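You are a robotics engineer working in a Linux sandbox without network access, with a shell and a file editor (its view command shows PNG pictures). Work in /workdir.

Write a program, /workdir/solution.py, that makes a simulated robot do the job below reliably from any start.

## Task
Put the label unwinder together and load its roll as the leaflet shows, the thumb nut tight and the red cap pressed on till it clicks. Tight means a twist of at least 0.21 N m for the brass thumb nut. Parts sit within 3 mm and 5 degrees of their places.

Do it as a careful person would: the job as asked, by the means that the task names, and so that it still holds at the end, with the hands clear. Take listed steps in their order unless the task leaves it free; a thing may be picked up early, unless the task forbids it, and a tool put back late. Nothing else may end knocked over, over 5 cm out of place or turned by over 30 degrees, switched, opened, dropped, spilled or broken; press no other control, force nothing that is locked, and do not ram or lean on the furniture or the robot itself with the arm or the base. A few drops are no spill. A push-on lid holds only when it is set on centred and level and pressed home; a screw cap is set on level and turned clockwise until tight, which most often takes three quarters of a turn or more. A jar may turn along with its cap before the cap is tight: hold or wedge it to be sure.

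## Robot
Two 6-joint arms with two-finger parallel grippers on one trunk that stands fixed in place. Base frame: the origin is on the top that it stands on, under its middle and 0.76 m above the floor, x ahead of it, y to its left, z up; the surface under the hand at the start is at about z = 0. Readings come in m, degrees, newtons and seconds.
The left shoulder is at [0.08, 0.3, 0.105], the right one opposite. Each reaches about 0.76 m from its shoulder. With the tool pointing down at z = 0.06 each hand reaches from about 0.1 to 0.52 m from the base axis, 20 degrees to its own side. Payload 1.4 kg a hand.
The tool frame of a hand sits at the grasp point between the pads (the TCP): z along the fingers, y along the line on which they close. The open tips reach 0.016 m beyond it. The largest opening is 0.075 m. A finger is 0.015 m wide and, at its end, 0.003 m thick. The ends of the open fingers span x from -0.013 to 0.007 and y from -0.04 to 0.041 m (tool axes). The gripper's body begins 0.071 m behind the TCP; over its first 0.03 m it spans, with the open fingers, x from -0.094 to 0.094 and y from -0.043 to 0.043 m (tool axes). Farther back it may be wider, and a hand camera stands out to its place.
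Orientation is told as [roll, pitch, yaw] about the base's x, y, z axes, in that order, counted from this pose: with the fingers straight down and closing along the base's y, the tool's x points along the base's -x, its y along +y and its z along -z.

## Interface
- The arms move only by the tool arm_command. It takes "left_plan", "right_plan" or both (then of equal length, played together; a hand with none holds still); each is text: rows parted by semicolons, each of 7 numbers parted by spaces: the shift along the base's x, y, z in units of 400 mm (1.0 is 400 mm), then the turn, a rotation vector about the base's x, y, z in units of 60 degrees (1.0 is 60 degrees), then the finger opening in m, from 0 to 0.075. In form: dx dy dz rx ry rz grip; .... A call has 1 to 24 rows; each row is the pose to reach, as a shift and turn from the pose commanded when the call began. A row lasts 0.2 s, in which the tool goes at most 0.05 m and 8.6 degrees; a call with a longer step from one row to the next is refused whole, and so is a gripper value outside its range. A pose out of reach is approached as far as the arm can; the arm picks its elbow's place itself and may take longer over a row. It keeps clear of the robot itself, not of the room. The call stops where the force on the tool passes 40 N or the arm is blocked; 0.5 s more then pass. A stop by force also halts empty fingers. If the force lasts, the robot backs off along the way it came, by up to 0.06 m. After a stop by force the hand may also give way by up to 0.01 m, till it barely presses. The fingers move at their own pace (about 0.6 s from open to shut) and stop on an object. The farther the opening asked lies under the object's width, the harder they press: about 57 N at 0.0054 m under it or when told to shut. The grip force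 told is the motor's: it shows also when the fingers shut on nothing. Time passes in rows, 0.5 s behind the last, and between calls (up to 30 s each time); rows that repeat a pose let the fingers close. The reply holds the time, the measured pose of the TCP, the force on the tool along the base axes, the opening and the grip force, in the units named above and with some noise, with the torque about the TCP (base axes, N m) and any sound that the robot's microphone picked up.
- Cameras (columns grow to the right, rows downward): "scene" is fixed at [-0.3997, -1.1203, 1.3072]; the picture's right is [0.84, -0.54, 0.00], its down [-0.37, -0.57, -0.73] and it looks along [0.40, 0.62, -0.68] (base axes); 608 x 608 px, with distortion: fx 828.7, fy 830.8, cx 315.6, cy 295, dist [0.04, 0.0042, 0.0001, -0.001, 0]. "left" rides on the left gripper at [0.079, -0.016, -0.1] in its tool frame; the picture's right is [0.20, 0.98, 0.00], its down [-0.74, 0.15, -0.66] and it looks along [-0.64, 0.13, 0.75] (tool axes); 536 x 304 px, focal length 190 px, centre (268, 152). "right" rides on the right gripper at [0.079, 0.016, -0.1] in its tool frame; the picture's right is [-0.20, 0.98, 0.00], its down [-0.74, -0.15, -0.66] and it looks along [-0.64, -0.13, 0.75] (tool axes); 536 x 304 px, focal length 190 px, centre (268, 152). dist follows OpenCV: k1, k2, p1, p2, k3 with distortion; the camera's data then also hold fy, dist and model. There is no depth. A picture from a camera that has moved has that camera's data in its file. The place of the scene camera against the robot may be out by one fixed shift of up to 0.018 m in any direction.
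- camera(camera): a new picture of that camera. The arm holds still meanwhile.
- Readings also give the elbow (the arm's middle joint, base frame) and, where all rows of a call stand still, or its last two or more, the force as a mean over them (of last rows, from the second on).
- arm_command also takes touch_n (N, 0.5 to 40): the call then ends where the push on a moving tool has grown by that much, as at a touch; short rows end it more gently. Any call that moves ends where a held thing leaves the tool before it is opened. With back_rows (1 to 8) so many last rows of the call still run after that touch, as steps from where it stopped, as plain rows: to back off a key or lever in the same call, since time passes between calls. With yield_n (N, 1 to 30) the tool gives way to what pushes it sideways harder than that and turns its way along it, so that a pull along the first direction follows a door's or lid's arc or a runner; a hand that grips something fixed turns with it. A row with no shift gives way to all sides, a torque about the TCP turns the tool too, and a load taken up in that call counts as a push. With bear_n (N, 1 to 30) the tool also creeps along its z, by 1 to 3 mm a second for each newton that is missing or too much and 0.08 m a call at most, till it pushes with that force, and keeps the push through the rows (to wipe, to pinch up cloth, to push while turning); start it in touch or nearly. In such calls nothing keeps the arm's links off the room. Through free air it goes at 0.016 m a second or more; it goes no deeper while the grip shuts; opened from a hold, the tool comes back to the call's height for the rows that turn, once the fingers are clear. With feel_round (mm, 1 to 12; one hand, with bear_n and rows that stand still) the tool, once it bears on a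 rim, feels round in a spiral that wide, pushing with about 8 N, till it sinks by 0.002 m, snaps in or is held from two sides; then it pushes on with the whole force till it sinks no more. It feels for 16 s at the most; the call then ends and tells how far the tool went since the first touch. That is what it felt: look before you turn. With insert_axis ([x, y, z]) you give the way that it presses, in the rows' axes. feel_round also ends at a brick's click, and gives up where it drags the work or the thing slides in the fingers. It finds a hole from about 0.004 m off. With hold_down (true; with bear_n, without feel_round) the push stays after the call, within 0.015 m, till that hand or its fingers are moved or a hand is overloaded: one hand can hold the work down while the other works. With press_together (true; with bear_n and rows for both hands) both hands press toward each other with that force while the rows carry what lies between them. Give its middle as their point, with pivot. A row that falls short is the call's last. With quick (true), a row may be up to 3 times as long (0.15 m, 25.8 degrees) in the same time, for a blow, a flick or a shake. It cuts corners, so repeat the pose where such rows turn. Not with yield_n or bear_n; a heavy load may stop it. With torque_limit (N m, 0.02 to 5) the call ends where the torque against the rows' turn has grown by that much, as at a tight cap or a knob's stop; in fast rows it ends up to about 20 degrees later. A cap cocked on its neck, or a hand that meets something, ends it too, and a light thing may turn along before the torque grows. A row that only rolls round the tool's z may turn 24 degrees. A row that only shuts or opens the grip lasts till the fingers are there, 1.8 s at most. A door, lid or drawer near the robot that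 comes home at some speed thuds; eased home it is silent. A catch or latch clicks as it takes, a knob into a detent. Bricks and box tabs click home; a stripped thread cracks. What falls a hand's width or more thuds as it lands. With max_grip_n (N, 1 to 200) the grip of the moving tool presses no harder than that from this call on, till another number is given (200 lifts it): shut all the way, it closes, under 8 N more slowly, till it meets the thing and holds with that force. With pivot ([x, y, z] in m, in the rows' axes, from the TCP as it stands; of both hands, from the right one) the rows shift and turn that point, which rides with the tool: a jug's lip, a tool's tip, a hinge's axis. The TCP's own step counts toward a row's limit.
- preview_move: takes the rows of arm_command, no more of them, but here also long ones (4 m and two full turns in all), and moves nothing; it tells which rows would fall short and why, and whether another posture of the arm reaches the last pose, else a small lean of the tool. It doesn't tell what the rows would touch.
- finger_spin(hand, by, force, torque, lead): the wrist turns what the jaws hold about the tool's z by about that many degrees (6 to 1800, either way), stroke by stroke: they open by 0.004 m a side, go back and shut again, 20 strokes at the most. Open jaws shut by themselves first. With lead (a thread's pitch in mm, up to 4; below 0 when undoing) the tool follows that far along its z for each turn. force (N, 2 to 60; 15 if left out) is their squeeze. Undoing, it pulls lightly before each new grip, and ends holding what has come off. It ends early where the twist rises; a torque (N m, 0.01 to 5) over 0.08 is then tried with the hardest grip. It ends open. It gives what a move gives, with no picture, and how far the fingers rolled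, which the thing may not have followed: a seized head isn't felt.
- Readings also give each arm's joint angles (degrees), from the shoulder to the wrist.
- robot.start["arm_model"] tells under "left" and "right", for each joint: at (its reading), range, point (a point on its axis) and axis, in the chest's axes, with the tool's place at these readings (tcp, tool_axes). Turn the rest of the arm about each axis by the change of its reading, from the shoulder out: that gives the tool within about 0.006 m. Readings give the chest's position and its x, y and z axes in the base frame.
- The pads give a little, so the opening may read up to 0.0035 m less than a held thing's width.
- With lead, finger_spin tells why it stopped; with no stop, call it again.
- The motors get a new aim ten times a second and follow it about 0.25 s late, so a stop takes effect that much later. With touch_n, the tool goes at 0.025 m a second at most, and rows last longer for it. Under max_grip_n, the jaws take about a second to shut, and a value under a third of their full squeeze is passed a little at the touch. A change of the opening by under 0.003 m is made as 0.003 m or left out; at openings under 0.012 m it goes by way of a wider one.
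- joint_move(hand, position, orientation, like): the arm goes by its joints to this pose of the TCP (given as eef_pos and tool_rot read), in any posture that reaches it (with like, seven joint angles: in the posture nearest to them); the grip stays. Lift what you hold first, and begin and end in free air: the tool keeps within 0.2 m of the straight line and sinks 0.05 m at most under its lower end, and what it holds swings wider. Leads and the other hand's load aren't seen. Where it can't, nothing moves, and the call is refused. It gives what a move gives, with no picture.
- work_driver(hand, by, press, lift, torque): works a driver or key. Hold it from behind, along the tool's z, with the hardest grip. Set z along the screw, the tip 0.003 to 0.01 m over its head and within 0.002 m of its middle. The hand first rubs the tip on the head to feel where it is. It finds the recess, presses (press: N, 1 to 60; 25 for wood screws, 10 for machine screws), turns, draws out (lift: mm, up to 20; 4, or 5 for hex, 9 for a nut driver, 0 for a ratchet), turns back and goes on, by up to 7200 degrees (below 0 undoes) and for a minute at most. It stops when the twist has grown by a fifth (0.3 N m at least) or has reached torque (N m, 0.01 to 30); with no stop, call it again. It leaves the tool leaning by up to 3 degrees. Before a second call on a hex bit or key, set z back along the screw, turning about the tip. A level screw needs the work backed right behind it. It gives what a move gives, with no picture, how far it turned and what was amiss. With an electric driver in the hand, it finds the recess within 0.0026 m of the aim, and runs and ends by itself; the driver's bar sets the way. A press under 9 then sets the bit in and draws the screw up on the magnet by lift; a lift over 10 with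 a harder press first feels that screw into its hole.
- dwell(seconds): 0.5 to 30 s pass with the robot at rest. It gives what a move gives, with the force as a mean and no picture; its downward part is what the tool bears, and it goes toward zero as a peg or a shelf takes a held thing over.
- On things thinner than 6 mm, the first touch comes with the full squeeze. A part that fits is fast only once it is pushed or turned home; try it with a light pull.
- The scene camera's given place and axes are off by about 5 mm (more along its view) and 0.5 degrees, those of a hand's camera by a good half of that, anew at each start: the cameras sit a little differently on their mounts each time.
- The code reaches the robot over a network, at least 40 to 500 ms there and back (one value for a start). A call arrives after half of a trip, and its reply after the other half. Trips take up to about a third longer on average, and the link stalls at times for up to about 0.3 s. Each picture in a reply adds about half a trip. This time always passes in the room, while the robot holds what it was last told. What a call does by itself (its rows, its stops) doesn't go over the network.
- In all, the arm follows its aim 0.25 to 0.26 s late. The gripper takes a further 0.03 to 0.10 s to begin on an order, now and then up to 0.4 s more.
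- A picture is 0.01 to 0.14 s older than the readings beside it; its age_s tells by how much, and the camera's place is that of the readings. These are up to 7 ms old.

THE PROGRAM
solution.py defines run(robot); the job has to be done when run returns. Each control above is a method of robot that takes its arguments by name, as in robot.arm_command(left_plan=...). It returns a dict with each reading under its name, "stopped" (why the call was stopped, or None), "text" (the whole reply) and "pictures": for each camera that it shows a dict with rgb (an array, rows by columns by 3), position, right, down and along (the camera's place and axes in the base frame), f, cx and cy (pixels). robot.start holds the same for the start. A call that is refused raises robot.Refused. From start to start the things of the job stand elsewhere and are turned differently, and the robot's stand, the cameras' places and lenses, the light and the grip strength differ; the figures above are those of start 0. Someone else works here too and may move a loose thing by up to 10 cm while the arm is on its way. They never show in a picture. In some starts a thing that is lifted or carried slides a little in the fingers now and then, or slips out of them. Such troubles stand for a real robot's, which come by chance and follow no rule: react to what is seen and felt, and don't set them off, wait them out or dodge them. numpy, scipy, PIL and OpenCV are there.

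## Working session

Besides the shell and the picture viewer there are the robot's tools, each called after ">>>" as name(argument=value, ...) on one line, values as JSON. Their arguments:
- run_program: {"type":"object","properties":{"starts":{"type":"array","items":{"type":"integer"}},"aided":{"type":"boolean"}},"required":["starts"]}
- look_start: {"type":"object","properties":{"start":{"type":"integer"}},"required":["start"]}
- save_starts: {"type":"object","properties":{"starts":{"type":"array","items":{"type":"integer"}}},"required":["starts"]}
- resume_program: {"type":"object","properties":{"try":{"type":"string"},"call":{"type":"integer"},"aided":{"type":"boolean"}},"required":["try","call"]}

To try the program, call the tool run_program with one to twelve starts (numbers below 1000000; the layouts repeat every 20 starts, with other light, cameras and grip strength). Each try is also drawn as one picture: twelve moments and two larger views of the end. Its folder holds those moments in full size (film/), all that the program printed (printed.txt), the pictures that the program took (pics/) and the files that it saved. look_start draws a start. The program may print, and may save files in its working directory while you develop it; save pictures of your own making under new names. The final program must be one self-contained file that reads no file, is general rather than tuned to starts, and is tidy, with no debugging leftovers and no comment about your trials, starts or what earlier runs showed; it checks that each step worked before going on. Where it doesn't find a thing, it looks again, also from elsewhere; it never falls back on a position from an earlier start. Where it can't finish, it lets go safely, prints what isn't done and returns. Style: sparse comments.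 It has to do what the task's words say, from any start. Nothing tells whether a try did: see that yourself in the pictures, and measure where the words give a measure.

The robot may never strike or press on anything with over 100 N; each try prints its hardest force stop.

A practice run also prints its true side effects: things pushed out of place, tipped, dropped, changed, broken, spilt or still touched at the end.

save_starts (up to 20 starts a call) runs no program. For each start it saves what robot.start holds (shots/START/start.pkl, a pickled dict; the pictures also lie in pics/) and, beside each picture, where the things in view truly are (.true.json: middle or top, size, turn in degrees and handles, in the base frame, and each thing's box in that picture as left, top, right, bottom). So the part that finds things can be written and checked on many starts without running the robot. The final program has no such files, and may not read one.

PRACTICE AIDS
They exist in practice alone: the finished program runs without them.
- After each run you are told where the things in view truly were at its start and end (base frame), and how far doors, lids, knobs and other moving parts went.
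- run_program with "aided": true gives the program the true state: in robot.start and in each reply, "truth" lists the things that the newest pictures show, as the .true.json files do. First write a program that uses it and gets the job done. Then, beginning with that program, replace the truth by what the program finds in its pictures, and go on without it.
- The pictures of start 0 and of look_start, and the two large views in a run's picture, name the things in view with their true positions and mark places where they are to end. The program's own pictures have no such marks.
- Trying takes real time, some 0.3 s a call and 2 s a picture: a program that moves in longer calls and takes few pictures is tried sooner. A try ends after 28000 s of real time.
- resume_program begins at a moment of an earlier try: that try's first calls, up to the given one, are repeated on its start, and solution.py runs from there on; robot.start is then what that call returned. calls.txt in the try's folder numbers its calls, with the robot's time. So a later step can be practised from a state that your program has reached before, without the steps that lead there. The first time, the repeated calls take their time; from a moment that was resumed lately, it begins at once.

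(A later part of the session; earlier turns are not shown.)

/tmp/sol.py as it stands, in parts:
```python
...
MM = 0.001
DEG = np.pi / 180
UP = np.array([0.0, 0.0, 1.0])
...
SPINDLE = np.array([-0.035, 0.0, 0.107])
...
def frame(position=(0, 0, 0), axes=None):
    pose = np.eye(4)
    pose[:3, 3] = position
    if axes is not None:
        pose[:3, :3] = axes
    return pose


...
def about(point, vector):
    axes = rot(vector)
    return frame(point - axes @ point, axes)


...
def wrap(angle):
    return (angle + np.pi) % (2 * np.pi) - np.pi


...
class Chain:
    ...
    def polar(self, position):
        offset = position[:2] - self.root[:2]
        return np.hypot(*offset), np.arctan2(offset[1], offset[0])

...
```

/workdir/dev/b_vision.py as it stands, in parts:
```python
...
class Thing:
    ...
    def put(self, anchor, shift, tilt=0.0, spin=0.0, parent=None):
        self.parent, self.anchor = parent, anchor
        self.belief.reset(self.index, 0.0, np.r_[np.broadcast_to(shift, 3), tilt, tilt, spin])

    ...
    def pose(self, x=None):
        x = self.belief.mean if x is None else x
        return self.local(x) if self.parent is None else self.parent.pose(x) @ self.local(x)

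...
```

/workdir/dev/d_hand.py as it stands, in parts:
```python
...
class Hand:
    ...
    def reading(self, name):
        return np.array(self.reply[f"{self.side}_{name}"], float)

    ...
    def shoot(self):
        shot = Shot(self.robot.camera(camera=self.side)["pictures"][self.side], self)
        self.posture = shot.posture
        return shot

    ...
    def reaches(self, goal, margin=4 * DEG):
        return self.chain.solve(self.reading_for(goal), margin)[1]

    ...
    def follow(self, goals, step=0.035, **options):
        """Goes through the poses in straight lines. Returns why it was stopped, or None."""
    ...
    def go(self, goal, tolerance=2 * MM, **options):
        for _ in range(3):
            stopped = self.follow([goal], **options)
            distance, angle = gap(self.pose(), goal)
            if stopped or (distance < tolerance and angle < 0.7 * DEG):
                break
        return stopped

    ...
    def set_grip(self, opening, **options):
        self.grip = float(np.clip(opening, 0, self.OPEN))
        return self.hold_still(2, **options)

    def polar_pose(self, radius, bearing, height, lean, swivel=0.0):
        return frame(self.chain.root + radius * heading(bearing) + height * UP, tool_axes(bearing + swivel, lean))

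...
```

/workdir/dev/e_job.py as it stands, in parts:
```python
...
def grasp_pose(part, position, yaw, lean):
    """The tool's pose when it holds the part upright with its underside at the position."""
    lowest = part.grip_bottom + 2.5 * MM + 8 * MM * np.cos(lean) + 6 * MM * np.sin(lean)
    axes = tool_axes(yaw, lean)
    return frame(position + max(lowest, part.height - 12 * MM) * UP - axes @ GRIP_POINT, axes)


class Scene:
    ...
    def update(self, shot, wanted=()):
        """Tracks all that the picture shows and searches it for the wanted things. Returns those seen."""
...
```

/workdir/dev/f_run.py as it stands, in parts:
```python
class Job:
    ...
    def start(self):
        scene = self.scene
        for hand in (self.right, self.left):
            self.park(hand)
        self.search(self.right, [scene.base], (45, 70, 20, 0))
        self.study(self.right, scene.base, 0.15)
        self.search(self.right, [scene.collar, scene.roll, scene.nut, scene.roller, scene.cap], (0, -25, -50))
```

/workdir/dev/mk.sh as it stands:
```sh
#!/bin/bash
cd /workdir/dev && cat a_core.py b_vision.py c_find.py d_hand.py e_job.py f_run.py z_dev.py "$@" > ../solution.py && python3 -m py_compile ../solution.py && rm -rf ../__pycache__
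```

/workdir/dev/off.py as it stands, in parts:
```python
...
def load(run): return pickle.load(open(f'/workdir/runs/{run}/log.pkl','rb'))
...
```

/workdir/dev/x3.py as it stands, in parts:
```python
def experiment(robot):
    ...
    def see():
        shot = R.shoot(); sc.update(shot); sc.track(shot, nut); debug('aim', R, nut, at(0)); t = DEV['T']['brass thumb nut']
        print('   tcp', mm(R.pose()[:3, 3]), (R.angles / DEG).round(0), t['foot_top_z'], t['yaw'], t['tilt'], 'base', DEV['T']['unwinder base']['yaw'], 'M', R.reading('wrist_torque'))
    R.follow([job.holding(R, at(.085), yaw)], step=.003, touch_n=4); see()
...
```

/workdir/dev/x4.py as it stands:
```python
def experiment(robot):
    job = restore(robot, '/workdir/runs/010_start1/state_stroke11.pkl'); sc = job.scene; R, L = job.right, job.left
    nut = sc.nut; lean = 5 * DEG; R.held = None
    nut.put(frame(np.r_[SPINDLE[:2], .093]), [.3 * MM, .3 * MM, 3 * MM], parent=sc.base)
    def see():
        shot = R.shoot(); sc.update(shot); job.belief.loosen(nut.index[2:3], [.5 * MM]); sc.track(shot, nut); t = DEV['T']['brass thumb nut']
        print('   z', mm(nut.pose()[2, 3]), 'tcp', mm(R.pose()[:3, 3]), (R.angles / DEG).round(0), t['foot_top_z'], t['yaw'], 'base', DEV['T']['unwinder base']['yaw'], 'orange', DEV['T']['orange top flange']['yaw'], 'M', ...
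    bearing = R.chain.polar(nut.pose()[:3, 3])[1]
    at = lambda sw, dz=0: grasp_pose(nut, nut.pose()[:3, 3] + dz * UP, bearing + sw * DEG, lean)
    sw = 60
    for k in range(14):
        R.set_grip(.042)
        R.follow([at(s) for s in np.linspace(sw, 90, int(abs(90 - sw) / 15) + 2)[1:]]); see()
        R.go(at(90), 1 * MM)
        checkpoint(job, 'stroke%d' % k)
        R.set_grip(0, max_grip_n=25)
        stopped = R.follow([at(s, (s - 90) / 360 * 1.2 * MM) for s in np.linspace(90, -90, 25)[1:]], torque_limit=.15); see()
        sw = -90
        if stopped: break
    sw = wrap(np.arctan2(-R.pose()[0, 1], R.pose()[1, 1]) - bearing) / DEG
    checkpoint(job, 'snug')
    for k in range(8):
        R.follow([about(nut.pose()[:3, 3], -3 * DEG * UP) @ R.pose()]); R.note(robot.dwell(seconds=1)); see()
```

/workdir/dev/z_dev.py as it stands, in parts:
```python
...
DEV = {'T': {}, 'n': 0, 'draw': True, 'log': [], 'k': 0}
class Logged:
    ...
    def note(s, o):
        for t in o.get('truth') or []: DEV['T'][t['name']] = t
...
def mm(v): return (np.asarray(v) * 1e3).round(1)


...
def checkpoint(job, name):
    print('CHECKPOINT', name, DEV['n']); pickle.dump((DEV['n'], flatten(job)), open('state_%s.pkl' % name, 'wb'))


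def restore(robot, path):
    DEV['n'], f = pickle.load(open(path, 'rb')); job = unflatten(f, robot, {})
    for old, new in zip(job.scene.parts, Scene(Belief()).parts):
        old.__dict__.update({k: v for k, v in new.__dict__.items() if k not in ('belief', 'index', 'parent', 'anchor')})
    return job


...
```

```bash
cd /workdir/dev && cat x3.py && cat > x6.py <<'EOF'


def experiment(robot):
    job = restore(robot, '/workdir/runs/010_start1/state_stroke11.pkl'); sc = job.scene; R, L = job.right, job.left
    nut = sc.nut; lean = 5 * DEG; R.held = None
    nut.put(frame(np.r_[SPINDLE[:2], .088]), [.3 * MM, .3 * MM, .3 * MM], parent=sc.base)
    def see():
        R.shoot(); t = DEV['T']['brass thumb nut']
        print('   tcp', mm(R.pose()[:3, 3]), (R.angles / DEG).round(1), t['foot_top_z'], t['yaw'], 'base', DEV['T']['unwinder base']['yaw'], DEV['T']['unwinder base']['centre'], 'orange', DEV['T']['orange top flange']['yaw'], 'M', R.reading('wrist_torque'))
    bearing = R.chain.polar(nut.pose()[:3, 3])[1]
    at = lambda sw, dz=0: grasp_pose(nut, nut.pose()[:3, 3] + dz * UP, bearing + sw * DEG, lean)
    sw = 60
    for k in range(14):
        R.set_grip(.042)
        R.follow([at(s) for s in np.linspace(sw, 90, int(abs(90 - sw) / 15) + 2)[1:]]); sc.update(R.shoot())
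        R.go(at(90), 1 * MM)
        R.set_grip(0, max_grip_n=25)
        stopped = R.follow([at(s) for s in np.linspace(90, -90, 25)[1:]], torque_limit=.15); see()
        sw = -90
        if stopped: break
    sw = wrap(np.arctan2(-R.pose()[0, 1], R.pose()[1, 1]) - bearing) / DEG
    R.set_grip(.042); see()
    R.follow([at(s) for s in np.linspace(sw, 45, int(abs(45 - sw) / 15) + 2)[1:]]); sc.update(R.shoot()); R.go(at(45), 1 * MM)
    checkpoint(job, 'snug')
    R.set_grip(0, max_grip_n=200); R.note(robot.dwell(seconds=1)); see()
    for k in range(16):
        R.follow([about(nut.pose()[:3, 3], -3 * DEG * UP) @ R.pose()]); R.note(robot.dwell(seconds=1)); see()
    R.set_grip(.042); see()
EOF
./mk.sh x6.py && grep -n CHECKPOINT ../runs/010_start1/printed.txt | tail -3
```

```text
def experiment(robot):
    job = restore(robot, '/workdir/runs/008_start1/state_stack.pkl'); sc = job.scene; R, L = job.right, job.left
    nut = sc.nut; nut.put(nut.anchor, [.005, .005, .001])
    job.pick(R, nut, 5 * DEG)
    yaw, at = job.insert(R, nut, 5 * DEG, SPINDLE, .09); checkpoint(job, 'nut_aimed')
    def see():
        shot = R.shoot(); sc.update(shot); sc.track(shot, nut); debug('aim', R, nut, at(0)); t = DEV['T']['brass thumb nut']
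        print('   tcp', mm(R.pose()[:3, 3]), (R.angles / DEG).round(0), t['foot_top_z'], t['yaw'], t['tilt'], 'base', DEV['T']['unwinder base']['yaw'], 'M', R.reading('wrist_torque'))
    R.follow([job.holding(R, at(.085), yaw)], step=.003, touch_n=4); see()
    checkpoint(job, 'nut_touch')
    bearing = R.chain.polar(at(0))[1]
    z = nut.pose()[2, 3]
    for k in range(12):
        yaws = np.linspace(yaw, bearing - 60 * DEG, 8)[1:]
        stopped = R.follow([job.holding(R, at(z - .0005 * (i + 1) / 7), y) for i, y in enumerate(yaws)], torque_limit=.2); see()
        z = nut.pose()[2, 3]
        if stopped: break
        R.set_grip(.04); yaw = bearing + 60 * DEG
        R.follow([job.holding(R, at(z), y) for y in np.linspace(bearing - 60 * DEG, yaw, 8)[1:]])
        checkpoint(job, 'stroke%d' % k)
        R.set_grip(0, max_grip_n=25)
102:CHECKPOINT stroke9 233
109:CHECKPOINT stroke10 238
116:CHECKPOINT stroke11 243
```

>>> resume_program(try="010_start1", call=243, aided=true)

```text
start 1: the program ran to its end; ended at 593 s after 103 calls; force stops 0; side effects: none; picture: runs/013_start1/film.png
truly, at the start (base frame, m): unwinder base middle [0.215, -0.009, 0.053], turned -145.0 degrees; brake collar middle [0.288, -0.288, 0.01], turned -77.0 degrees; blue hub flange middle [0.31, 0.357, 0.017], turned -84.0 degrees; blank label roll middle [0.376, -0.272, 0.025], turned -77.0 degrees; orange top flange middle [0.437, 0.369, 0.013], turned -84.0 degrees; guide roller middle [0.401, -0.354, 0.029], turned -77.0 degrees; brass thumb nut middle [0.33, -0.36, 0.012], turned -77.0 degrees; red post cap middle [0.27, -0.359, 0.012], turned -77.0 degrees; flange tray middle [0.374, 0.363, 0.005], turned -84.0 degrees; unwinder parts tray middle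 [0.332, -0.324, 0.01], turned -77.0 degrees; status card middle [0.438, -0.535, 0.033], turned -90.0 degrees; done sign stand middle [0.499, -0.535, 0.026], turned -90.0 degrees; in-progress sign stand middle [0.299, -0.535, 0.026], turned -90.0 degrees; left end divider middle [0.495, 0.544, 0.045], turned -91.0 degrees; status card middle [0.652, 0.429, 0.033], turned -91.0 degrees; status card middle [0.238, -0.535, 0.033], turned -90.0 degrees
truly, at the end (base frame, m): unwinder base middle [0.215, -0.009, 0.053], turned -145.0 degrees; blue hub flange middle [0.244, 0.011, 0.039], turned -161.0 degrees; blank label roll middle [0.244, 0.012, 0.05], turned -21.0 degrees; orange top flange middle [0.244, 0.01, 0.079], turned -154.0 degrees; guide roller middle [0.401, -0.354, 0.029], turned -77.0 degrees; brass thumb nut middle [0.244, 0.011, 0.096], turned -93.0 degrees; red post cap middle [0.27, -0.359, 0.012], turned -77.0 degrees; flange tray middle [0.374, 0.363, 0.005], turned -84.0 degrees; label unwinder leaflet middle [0.574, 0.041, 0.133], turned -88.0 degrees; unwinder parts tray middle [0.332, -0.324, 0.01], turned -77.0 degrees; left end divider middle [0.495, 0.544, 0.045], turned -91.0 degrees
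e -154.0 M [-0.1   0.23  0.24]
#319 dwell {'seconds': 1} t 567.1 F [0.1, -0.9, 0.1] M [-0.01, -0.05, 0.33] op 0.027 55.8 STOP None []
   tcp [237.2  12.6 106.9] [ 61.9  23.8  77.6  71.8  87.4 -24.4] [0.088, 0.104] -79.0 base -145.0 [0.215, -0.009, 0.053] orange -154.0 M [-0.01 -0.05  0.33]
#322 dwell {'seconds': 1} t 570.1 F [0.0, 0.0, 0.9] M [-0.08, 0.09, 0.35] op 0.027 55.9 STOP None []
   tcp [237.   12.7 106.7] [ 61.7  23.9  77.6  71.6  87.6 -21.9] [0.088, 0.104] -81.0 base -145.0 [0.215, -0.009, 0.053] orange -154.0 M [-0.08  0.09  0.35]
#325 dwell {'seconds': 1} t 573.1 F [1.2, -0.2, 0.5] M [-0.09, 0.11, 0.4] op 0.0273 55.7 STOP None []
   tcp [237.2  12.8 107. ] [ 61.5  23.9  77.6  71.5  87.9 -19.3] [0.088, 0.104] -84.0 base -145.0 [0.215, -0.009, 0.053] orange -154.0 M [-0.09  0.11  0.4 ]
#328 dwell {'seconds': 1} t 576.1 F [0.7, -0.4, 0.1] M [-0.03, 0.09, 0.43] op 0.0273 55.9 STOP None []
   tcp [237.1  12.7 106.9] [ 61.3  24.4  76.8  72.   88.  -16.7] [0.088, 0.104] -86.0 base -145.0 [0.215, -0.009, 0.053] orange -154.0 M [-0.03  0.09  0.43]
#331 dwell {'seconds': 1} t 579.2 F [0.9, 0.1, 0.1] M [-0.01, 0.05, 0.52] op 0.0273 56.3 STOP None []
   tcp [237.3  12.7 107. ] [ 61.1  24.4  76.8  71.9  88.2 -14.5] [0.088, 0.104] -88.0 base -145.0 [0.215, -0.009, 0.053] orange -154.0 M [-0.01  0.05  0.52]
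#334 dwell {'seconds': 1} t 582.3 F [1.2, -0.9, 1.2] M [0.08, 0.18, 0.6] op 0.0273 55.9 STOP None []
   tcp [237.4  12.7 107. ] [ 60.9  24.4  76.8  71.8  88.4 -12. ] [0.088, 0.104] -90.0 base -145.0 [0.215, -0.009, 0.053] orange -154.0 M [0.08 0.18 0.6 ]
#337 dwell {'seconds': 1} t 585.3 F [1.8, 0.1, 1.4] M [0.14, 0.18, 0.61] op 0.0273 56.0 STOP None []
   tcp [237.4  12.9 106.8] [60.7 24.4 76.8 71.7 88.6 -9.4] [0.088, 0.104] -91.0 base -145.0 [0.215, -0.009, 0.053] orange -154.0 M [0.14 0.18 0.61]
#340 dwell {'seconds': 1} t 588.3 F [1.7, 0.0, 0.6] M [-0.05, 0.12, 0.57] op 0.0276 55.9 STOP None []
   tcp [237.3  13.  106.9] [60.4 24.4 76.8 71.6 89.  -6.2] [0.088, 0.104] -92.0 base -145.0 [0.215, -0.009, 0.053] orange -154.0 M [-0.05  0.12  0.57]
#343 dwell {'seconds': 1} t 591.3 F [2.1, 0.2, 0.1] M [0.06, 0.19, 0.54] op 0.0278 56.1 STOP None []
   tcp [237.4  12.6 107. ] [60.2 24.4 76.8 71.6 89.2 -3.2] [0.088, 0.104] -93.0 base -145.0 [0.215, -0.009, 0.053] orange -154.0 M [0.06 0.19 0.54]
   tcp [235.4  13.8 106.9] [60.2 24.4 76.8 71.6 89.2 -0.1] [0.088, 0.104] -93.0 base -145.0 [0.215, -0.009, 0.053] orange -154.0 M [ 0.03 -0.04  0.03]
cpu 1.901860645
```

```bash
cd /workdir && grep -v "track " runs/013_start1/printed.txt | cut -c1-230 | sed -n '1,200p' | grep -v "^#.*dwell" | tail -40; python3 - <<'EOF'
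import pickle
L=pickle.load(open('/workdir/runs/013_start1/log.pkl','rb'))
for n,k,o in L:
    if n=='arm_command' and o['stopped']: print(o['text'])
EOF
```

```text
#249 arm_command {'max_grip_n': 25} t 453.6 F [-0.3, 0.5, -0.4] M [0.0, -0.01, -0.01] op 0.0278 21.0 STOP None []
#250 arm_command {'torque_limit': 0.15} t 459.3 F [2.6, 2.4, 0.8] M [-0.06, 0.12, 0.08] op 0.0278 20.9 STOP None []
   tcp [234.9  13.8 107.1] [55.7 20.8 82.  76.2 93.8 83. ] [0.09, 0.106] -102.0 base -145.0 [0.215, -0.009, 0.053] orange -153.0 M [-0.06  0.12  0.08]
#257 arm_command {'max_grip_n': 25} t 470.9 F [-0.7, -0.2, 0.0] M [0.07, -0.08, 0.03] op 0.0278 22.1 STOP None []
#258 arm_command {'torque_limit': 0.15} t 476.7 F [1.8, 1.1, -0.3] M [0.24, -0.11, -0.04] op 0.0278 21.8 STOP None []
   tcp [235.3  13.4 106.4] [55.3 19.7 83.6 74.7 93.8 83.4] [0.09, 0.106] 77.0 base -145.0 [0.215, -0.009, 0.053] orange -153.0 M [ 0.24 -0.11 -0.04]
#267 arm_command {'max_grip_n': 25} t 490.3 F [-0.2, -0.1, -0.6] M [0.01, 0.01, 0.03] op 0.0278 21.8 STOP None []
#268 arm_command {'torque_limit': 0.15} t 496.0 F [3.3, 3.0, 1.6] M [-0.1, 0.16, 0.07] op 0.0278 21.9 STOP None []
   tcp [235.4  13.3 107.1] [55.6 20.3 82.7 75.7 94.  83.5] [0.089, 0.105] -103.0 base -145.0 [0.215, -0.009, 0.053] orange -153.0 M [-0.1   0.16  0.07]
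#276 arm_command {'max_grip_n': 25} t 508.6 F [1.5, 1.3, -0.1] M [0.0, 0.05, 0.07] op 0.0278 21.8 STOP None []
#277 arm_command {'torque_limit': 0.15} t 514.2 F [-1.1, 1.3, 0.6] M [0.26, -0.1, 0.08] op 0.0278 21.3 STOP None []
   tcp [235.   13.5 106.4] [55.5 20.4 82.6 75.7 93.9 83.2] [0.088, 0.104] 77.0 base -145.0 [0.215, -0.009, 0.053] orange -153.0 M [ 0.26 -0.1   0.08]
#286 arm_command {'max_grip_n': 25} t 527.7 F [-1.1, 0.4, -0.7] M [-0.02, 0.02, -0.04] op 0.0278 21.9 STOP None []
#287 arm_command {'torque_limit': 0.15} t 532.8 F [-0.3, -0.2, 0.1] M [0.06, 0.01, -0.05] op 0.0278 21.8 STOP stopped in row 20 (right hand): the torque grew by the amount asked; the commanded pose is now the measured one []
   tcp [234.   12.1 107.1] [56.4 23.3 78.6 74.4 92.5 49.1] [0.088, 0.104] -68.0 base -145.0 [0.215, -0.009, 0.053] orange -153.0 M [ 0.06  0.01 -0.05]
   tcp [234.1  11.9 107.1] [56.4 23.3 78.6 74.4 92.5 49. ] [0.088, 0.104] -68.0 base -145.0 [0.215, -0.009, 0.053] orange -153.0 M [-0.01  0.03 -0.01]
CHECKPOINT snug 293
#294 arm_command {'max_grip_n': 200} t 541.2 F [-1.2, -1.3, 0.9] M [0.09, -0.27, -0.03] op 0.0278 56.2 STOP None []
   tcp [236.6  11.6 106.9] [ 62.9  22.7  79.1  72.6  85.2 -43.9] [0.088, 0.104] -68.0 base -145.0 [0.215, -0.009, 0.053] orange -153.0 M [ 0.   -0.09 -0.07]
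   tcp [236.7  11.3 107.2] [ 62.8  22.9  78.8  72.6  85.5 -42.5] [0.088, 0.104] -69.0 base -145.0 [0.215, -0.009, 0.053] orange -153.0 M [-0.02  0.19  0.1 ]
   tcp [237.   11.7 106.9] [ 62.7  23.1  78.6  72.5  85.8 -39.7] [0.088, 0.104] -70.0 base -145.0 [0.215, -0.009, 0.053] orange -154.0 M [ 0.19 -0.27  0.13]
   tcp [237.2  12.  107.1] [ 62.6  23.3  78.3  72.4  86.1 -37.1] [0.088, 0.104] -70.0 base -145.0 [0.215, -0.009, 0.053] orange -154.0 M [-0.12  0.12  0.08]
   tcp [237.   12.1 107.1] [ 62.5  23.4  78.1  72.3  86.4 -34.7] [0.088, 0.104] -71.0 base -145.0 [0.215, -0.009, 0.053] orange -154.0 M [-0.12  0.16  0.13]
   tcp [236.8  12.2 106.9] [ 62.4  23.6  77.9  72.2  86.7 -32. ] [0.088, 0.104] -73.0 base -145.0 [0.215, -0.009, 0.053] orange -154.0 M [ 0.06 -0.08  0.21]
   tcp [236.7  12.3 107.3] [ 62.3  23.8  77.7  72.2  87.1 -29.4] [0.088, 0.104] -75.0 base -145.0 [0.215, -0.009, 0.053] orange -154.0 M [-0.01  0.13  0.22]
   tcp [236.9  12.6 107.1] [ 62.1  23.9  77.6  72.   87.4 -26.5] [0.088, 0.104] -77.0 base -145.0 [0.215, -0.009, 0.053] orange -154.0 M [-0.1   0.23  0.24]
   tcp [237.2  12.6 106.9] [ 61.9  23.8  77.6  71.8  87.4 -24.4] [0.088, 0.104] -79.0 base -145.0 [0.215, -0.009, 0.053] orange -154.0 M [-0.01 -0.05  0.33]
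   tcp [237.   12.7 106.7] [ 61.7  23.9  77.6  71.6  87.6 -21.9] [0.088, 0.104] -81.0 base -145.0 [0.215, -0.009, 0.053] orange -154.0 M [-0.08  0.09  0.35]
   tcp [237.2  12.8 107. ] [ 61.5  23.9  77.6  71.5  87.9 -19.3] [0.088, 0.104] -84.0 base -145.0 [0.215, -0.009, 0.053] orange -154.0 M [-0.09  0.11  0.4 ]
   tcp [237.1  12.7 106.9] [ 61.3  24.4  76.8  72.   88.  -16.7] [0.088, 0.104] -86.0 base -145.0 [0.215, -0.009, 0.053] orange -154.0 M [-0.03  0.09  0.43]
   tcp [237.3  12.7 107. ] [ 61.1  24.4  76.8  71.9  88.2 -14.5] [0.088, 0.104] -88.0 base -145.0 [0.215, -0.009, 0.053] orange -154.0 M [-0.01  0.05  0.52]
   tcp [237.4  12.7 107. ] [ 60.9  24.4  76.8  71.8  88.4 -12. ] [0.088, 0.104] -90.0 base -145.0 [0.215, -0.009, 0.053] orange -154.0 M [0.08 0.18 0.6 ]
   tcp [237.4  12.9 106.8] [60.7 24.4 76.8 71.7 88.6 -9.4] [0.088, 0.104] -91.0 base -145.0 [0.215, -0.009, 0.053] orange -154.0 M [0.14 0.18 0.61]
   tcp [237.3  13.  106.9] [60.4 24.4 76.8 71.6 89.  -6.2] [0.088, 0.104] -92.0 base -145.0 [0.215, -0.009, 0.053] orange -154.0 M [-0.05  0.12  0.57]
   tcp [237.4  12.6 107. ] [60.2 24.4 76.8 71.6 89.2 -3.2] [0.088, 0.104] -93.0 base -145.0 [0.215, -0.009, 0.053] orange -154.0 M [0.06 0.19 0.54]
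   tcp [235.4  13.8 106.9] [60.2 24.4 76.8 71.6 89.2 -0.1] [0.088, 0.104] -93.0 base -145.0 [0.215, -0.009, 0.053] orange -154.0 M [ 0.03 -0.04  0.03]
cpu 1.901860645
t: 532.8
left_eef_pos: [0.2471, 0.2921, 0.1748]
left_tool_rot: [-2.5, -11.4, 1.0]
left_ft_force: [-0.2, 0.4, -0.5]
left_wrist_torque: [-0.03, -0.02, 0.0]
left_opening: 0.052
left_finger_force: 0.1
left_joint angles: [0.1, -18.0, 0.0, 107.4, 79.2, 87.7, 1.1]
left_elbow: [-0.002, 0.3001, 0.3558]
right_eef_pos: [0.2391, 0.0174, 0.1124]
right_tool_rot: [1.2, -4.3, 7.2]
right_ft_force: [-0.3, -0.2, 0.1]
right_wrist_torque: [0.06, 0.01, -0.05]
right_opening: 0.0278
right_finger_force: 21.8
right_joint angles: [56.4, 23.3, 0.0, 78.6, 74.4, 92.5, 49.1]
right_elbow: [0.1291, -0.1959, 0.3471]
right joints allow a turn about the tool's z of: [70.0, -170.0]
chest position: [-0.0002, 0.0002, 0.105]
chest axes: [[1.0, 0.0, 0.0], [0.0, 1.0, 0.0], [0.0, 0.0, 1.0]]
stopped in row 20 (right hand): the torque grew by the amount asked; the commanded pose is now the measured one
```

```bash
cd /workdir && python3 - <<'EOF'
import pickle, json, glob, numpy as np
L=pickle.load(open('/workdir/runs/012_start1/log.pkl','rb'))
for n,k,o in L:
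    if 'heard' in o['text']: print(n, {a:b for a,b in o.items() if not a.startswith(('left','right','chest','pictures','truth','text'))}, o['text'][-120:])
print([ (n,list(o.keys())) for n,k,o in L if n=='camera'][0])
for s in range(20):
    T={}
    for f in glob.glob(f'shots/{s}/**/*.true.json',recursive=True):
        d=json.load(open(f)); d=d if isinstance(d,list) else d.get('things',d)
        for t in d: T[t['name']]=t
    def pol(n,sy):
        if n not in T: return '   -   '
        c=T[n]['centre']; return '%.2f/%4.0f'%(np.hypot(c[0]-.08,c[1]-sy),np.degrees(np.arctan2(c[1]-sy,c[0]-.08)))
    g=lambda n: T[n]['centre'][:2] if n in T else None
    print(s,'base',g('unwinder base'),T['unwinder base']['yaw'],pol('unwinder base',-.3),'L',pol('unwinder base',.3),'blue',g('blue hub flange'),'or',g('orange top flange'),'leaf',g('label unwinder leaflet'),'|',*[pol(n,-.3) for n in('brake collar','blank label roll','brass thumb nut','guide roller','red post cap')])
print(T['label unwinder leaflet'] if 'label unwinder leaflet' in T else T.keys())
EOF
```

```text
arm_command {'stopped': None, 't': 336.4, 'heard': 'snap'} st position: [-0.0002, 0.0002, 0.105]
chest axes: [[1.0, 0.0, 0.0001], [0.0, 1.0, 0.0], [-0.0001, 0.0, 1.0]]
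heard: snap
('camera', ['stopped', 'text', 'taken', 'truth', 'pictures'])
0 base [0.178, 0.052] 20.0 0.37/  74 L 0.27/ -68 blue [0.333, 0.404] or [0.46, 0.399] leaf None | 0.32/  -1 0.41/   1 0.37/ -12 0.44/ -10 0.31/ -14
1 base [0.215, -0.009] -145.0 0.32/  65 L 0.34/ -66 blue [0.31, 0.357] or [0.437, 0.369] leaf None | 0.21/   3 0.30/   5 0.26/ -13 0.33/ -10 0.20/ -17
2 base [0.258, -0.152] 79.0 0.23/  40 L 0.49/ -69 blue [0.293, 0.243] or [0.418, 0.215] leaf None | 0.20/ -42 0.28/ -31 0.27/ -52 0.33/ -44 0.22/ -61
3 base [0.188, -0.141] -14.0 0.19/  56 L 0.45/ -76 blue [0.289, 0.188] or [0.416, 0.202] leaf None | 0.37/ -36 0.44/ -28 0.44/ -41 0.50/ -36 0.39/ -46
4 base [0.299, -0.199] -167.0 0.24/  25 L 0.54/ -66 blue [0.3, 0.146] or [0.428, 0.134] leaf [0.545, -0.216] | 0.27/ -55 0.34/ -46 0.34/ -63 0.40/ -56 0.29/ -69
5 base [0.251, 0.018] -146.0 0.36/  62 L 0.33/ -59 blue [0.227, 0.332] or [0.355, 0.324] leaf None | 0.34/   4 0.43/   4 0.38/  -8 0.45/  -7 0.32/  -8
6 base [0.26, -0.09] 24.0 0.28/  49 L 0.43/ -65 blue [0.248, 0.244] or [0.376, 0.239] leaf None | 0.34/ -15 0.43/ -12 0.39/ -25 0.46/ -23 0.33/ -27
7 base [0.189, -0.036] 8.0 0.29/  68 L 0.35/ -72 blue [0.344, 0.303] or [0.469, 0.277] leaf None | 0.34/ -16 0.43/ -11 0.41/ -25 0.47/ -21 0.35/ -28
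8 base [0.209, 0.046] 121.0 0.37/  70 L 0.28/ -63 blue [0.295, 0.372] or [0.421, 0.351] leaf None | 0.22/  -2 0.31/   0 0.27/ -18 0.34/ -14 0.21/ -21
9 base [0.231, -0.199] 12.0 0.18/  34 L 0.52/ -73 blue [0.314, 0.151] or [0.442, 0.15] leaf [0.52, -0.163] | 0.28/ -51 0.33/ -37 0.36/ -53 0.40/ -44 0.32/ -61
10 base [0.252, -0.131] -160.0 0.24/  44 L 0.46/ -68 blue [0.246, 0.133] or [0.374, 0.14] leaf None | 0.30/ -39 0.38/ -33 0.37/ -48 0.43/ -43 0.31/ -53
11 base [0.294, -0.21] 75.0 0.23/  23 L 0.55/ -67 blue [0.338, 0.199] or [0.465, 0.192] leaf None | 0.31/ -38 0.38/ -28 0.39/ -43 0.44/ -36 0.35/ -49
12 base [0.229, -0.216] 60.0 0.17/  29 L 0.54/ -74 blue [0.318, 0.094] or [0.44, 0.132] leaf None | 0.31/ -60 0.35/ -47 0.39/ -61 0.43/ -53 0.36/ -69
13 base [0.21, -0.048] 180.0 0.28/  63 L 0.37/ -70 blue [0.271, 0.262] or [0.399, 0.267] leaf None | 0.25/ -22 0.34/ -18 0.31/ -35 0.37/ -31 0.25/ -39
14 base [0.2, -0.008] 177.0 0.32/  68 L 0.33/ -69 blue [0.285, 0.386] or [0.413, 0.388] leaf [0.528, 0.033] | 0.24/  -1 0.32/   4 0.30/ -14 0.36/  -9 0.24/ -19
15 base [0.205, -0.145] -63.0 0.20/  51 L 0.46/ -74 blue [0.259, 0.218] or [0.387, 0.217] leaf None | 0.22/ -36 0.30/ -26 0.29/ -45 0.35/ -38 0.24/ -53
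16 base [0.337, -0.051] -47.0 0.36/  44 L 0.44/ -54 blue [0.299, 0.255] or [0.427, 0.243] leaf None | 0.33/ -12 0.42/  -9 0.39/ -22 0.45/ -20 0.33/ -25
17 base [0.284, -0.059] 91.0 0.32/  50 L 0.41/ -60 blue [0.268, 0.277] or [0.396, 0.27] leaf [0.497, -0.068] | 0.36/ -11 0.45/  -9 0.41/ -21 0.48/ -19 0.35/ -23
18 base [0.285, -0.255] 104.0 0.21/  12 L 0.59/ -70 blue [0.269, 0.145] or [0.397, 0.145] leaf None | 0.38/ -36 0.46/ -31 0.45/ -44 0.51/ -40 0.39/ -47
19 base [0.211, -0.051] 38.0 0.28/  62 L 0.37/ -70 blue [0.241, 0.334] or [0.365, 0.3] leaf None | 0.15/ -17 0.24/ -12 0.21/ -36 0.27/ -29 0.16/ -44
dict_keys(['unwinder base', 'brake collar', 'blue hub flange', 'blank label roll', 'orange top flange', 'guide roller', 'brass thumb nut', 'red post cap', 'unwinder parts tray', 'flange tray', 'in-progress sign stand', 'status card', 'done sign stand', 'left end divider'])
```

```bash
cd /workdir/dev && cat > t17.py <<'EOF'
import pickle
src=''.join(open(f).read() for f in ['a_core.py','b_vision.py','c_find.py','d_hand.py','e_job.py','f_run.py'])
exec(src); debug=lambda *a:None
class R: start=pickle.load(open('/workdir/shots/19/start.pkl','rb'))
job=Job(R); h=job.right
print((h.chain.limits/DEG).round(0))
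for z in (.175,.15,.13,.09,.03):
    print('z',z)
    for r in (.08,.1,.12,.14,.16,.18,.22,.3,.38,.44,.5):
        ok=[l for l in range(-20,41,5) if h.reaches(h.polar_pose(r,0,z,l*DEG))]
        print('  r',r,(min(ok),max(ok)) if ok else None,end='')
    print()
EOF
python3 t17.py; cat off.py | head -50; grep -l "Refused\|short" ../runs/*/printed.txt | head
```

```text
[[-148.  173.]
 [ -88.  118.]
 [   2.  175.]
 [ -88.   88.]
 [   2.  178.]
 [-118.  118.]]
z 0.175
  r 0.08 (30, 40)  r 0.1 (20, 40)  r 0.12 (15, 40)  r 0.14 (10, 40)  r 0.16 (10, 40)  r 0.18 (5, 40)  r 0.22 (5, 40)  r 0.3 (5, 40)  r 0.38 (15, 40)  r 0.44 (20, 40)  r 0.5 (30, 40)
z 0.15
  r 0.08 (20, 40)  r 0.1 (10, 40)  r 0.12 (5, 40)  r 0.14 (0, 40)  r 0.16 (0, 40)  r 0.18 (0, 40)  r 0.22 (0, 40)  r 0.3 (0, 40)  r 0.38 (10, 40)  r 0.44 (15, 40)  r 0.5 (25, 40)
z 0.13
  r 0.08 (10, 40)  r 0.1 (0, 40)  r 0.12 (-5, 40)  r 0.14 (-5, 40)  r 0.16 (-10, 40)  r 0.18 (-10, 40)  r 0.22 (-10, 40)  r 0.3 (-5, 40)  r 0.38 (5, 40)  r 0.44 (10, 40)  r 0.5 (20, 40)
z 0.09
  r 0.08 (-20, 40)  r 0.1 (-20, 40)  r 0.12 (-20, 40)  r 0.14 (-20, 40)  r 0.16 (-20, 40)  r 0.18 (-20, 40)  r 0.22 (-20, 40)  r 0.3 (-10, 40)  r 0.38 (0, 40)  r 0.44 (5, 40)  r 0.5 (15, 40)
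z 0.03
  r 0.08 (-20, 30)  r 0.1 (-20, 35)  r 0.12 (-20, 40)  r 0.14 (-20, 40)  r 0.16 (-20, 40)  r 0.18 (-20, 40)  r 0.22 (-20, 40)  r 0.3 (-20, 40)  r 0.38 (-10, 40)  r 0.44 (0, 40)  r 0.5 (10, 40)
import importlib,sys,os,time,pickle,json
import numpy as np,cv2
from mont import mont
np.set_printoptions(suppress=True,linewidth=200)
def build(*parts):
    src=''.join(open('/workdir/dev/'+p).read() for p in parts);open('/tmp/sol.py','w').write(src)
    sys.path.insert(0,'/tmp');sys.dont_write_bytecode=True;return importlib.import_module('sol')
def load(run): return pickle.load(open(f'/workdir/runs/{run}/log.pkl','rb'))
def shots(log,cam=None):
    out=[];last=None
    for n,k,o in log:
        if 'left_eef_pos' in o: last=o
        if n=='camera' and (cam is None or k['camera']==cam): out.append((k['camera'],o['pictures'][k['camera']],last,o.get('truth')))
    return out
def truth(s):
    T={}
    for c in ['scene','left','right']:
        for t in json.load(open(f'/workdir/shots/{s}/pics/000_{c}.true.json'))['things']: T[t['name']]=t
    return T
def draw(S,shot,fit,k=4,gamma=.7,box=None):
    im=cv2.resize((255*(shot.rgb[:,:,::-1]/255)**gamma).astype(np.uint8),None,fx=k,fy=k,interpolation=cv2.INTER_CUBIC)
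    allp=[]
    for th,tr in fit.traces.items():
        px=shot.pixels(S.apply(shot.view(th,fit.x),tr.points));m=tr.misses(fit.x);allp.append(px)
        for p,e,s in zip(px,m,tr.strength):
            cv2.circle(im,tuple(int(v) for v in np.round((p*k-.5)*16)),12,(0,255,0) if abs(e)<.9 and s>2 else (0,0,255),-1,cv2.LINE_AA,4)
    if box:
        c=np.concatenate(allp);c=(c.min(0)+c.max(0))/2 if len(c) else np.array([268,152])
        x=int(np.clip(c[0]-box/2,0,536-box));y=int(np.clip(c[1]-box/2,0,304-box));im=im[y*k:(y+box)*k,x*k:(x+box)*k]
    return im
../runs/003_start1/printed.txt
```

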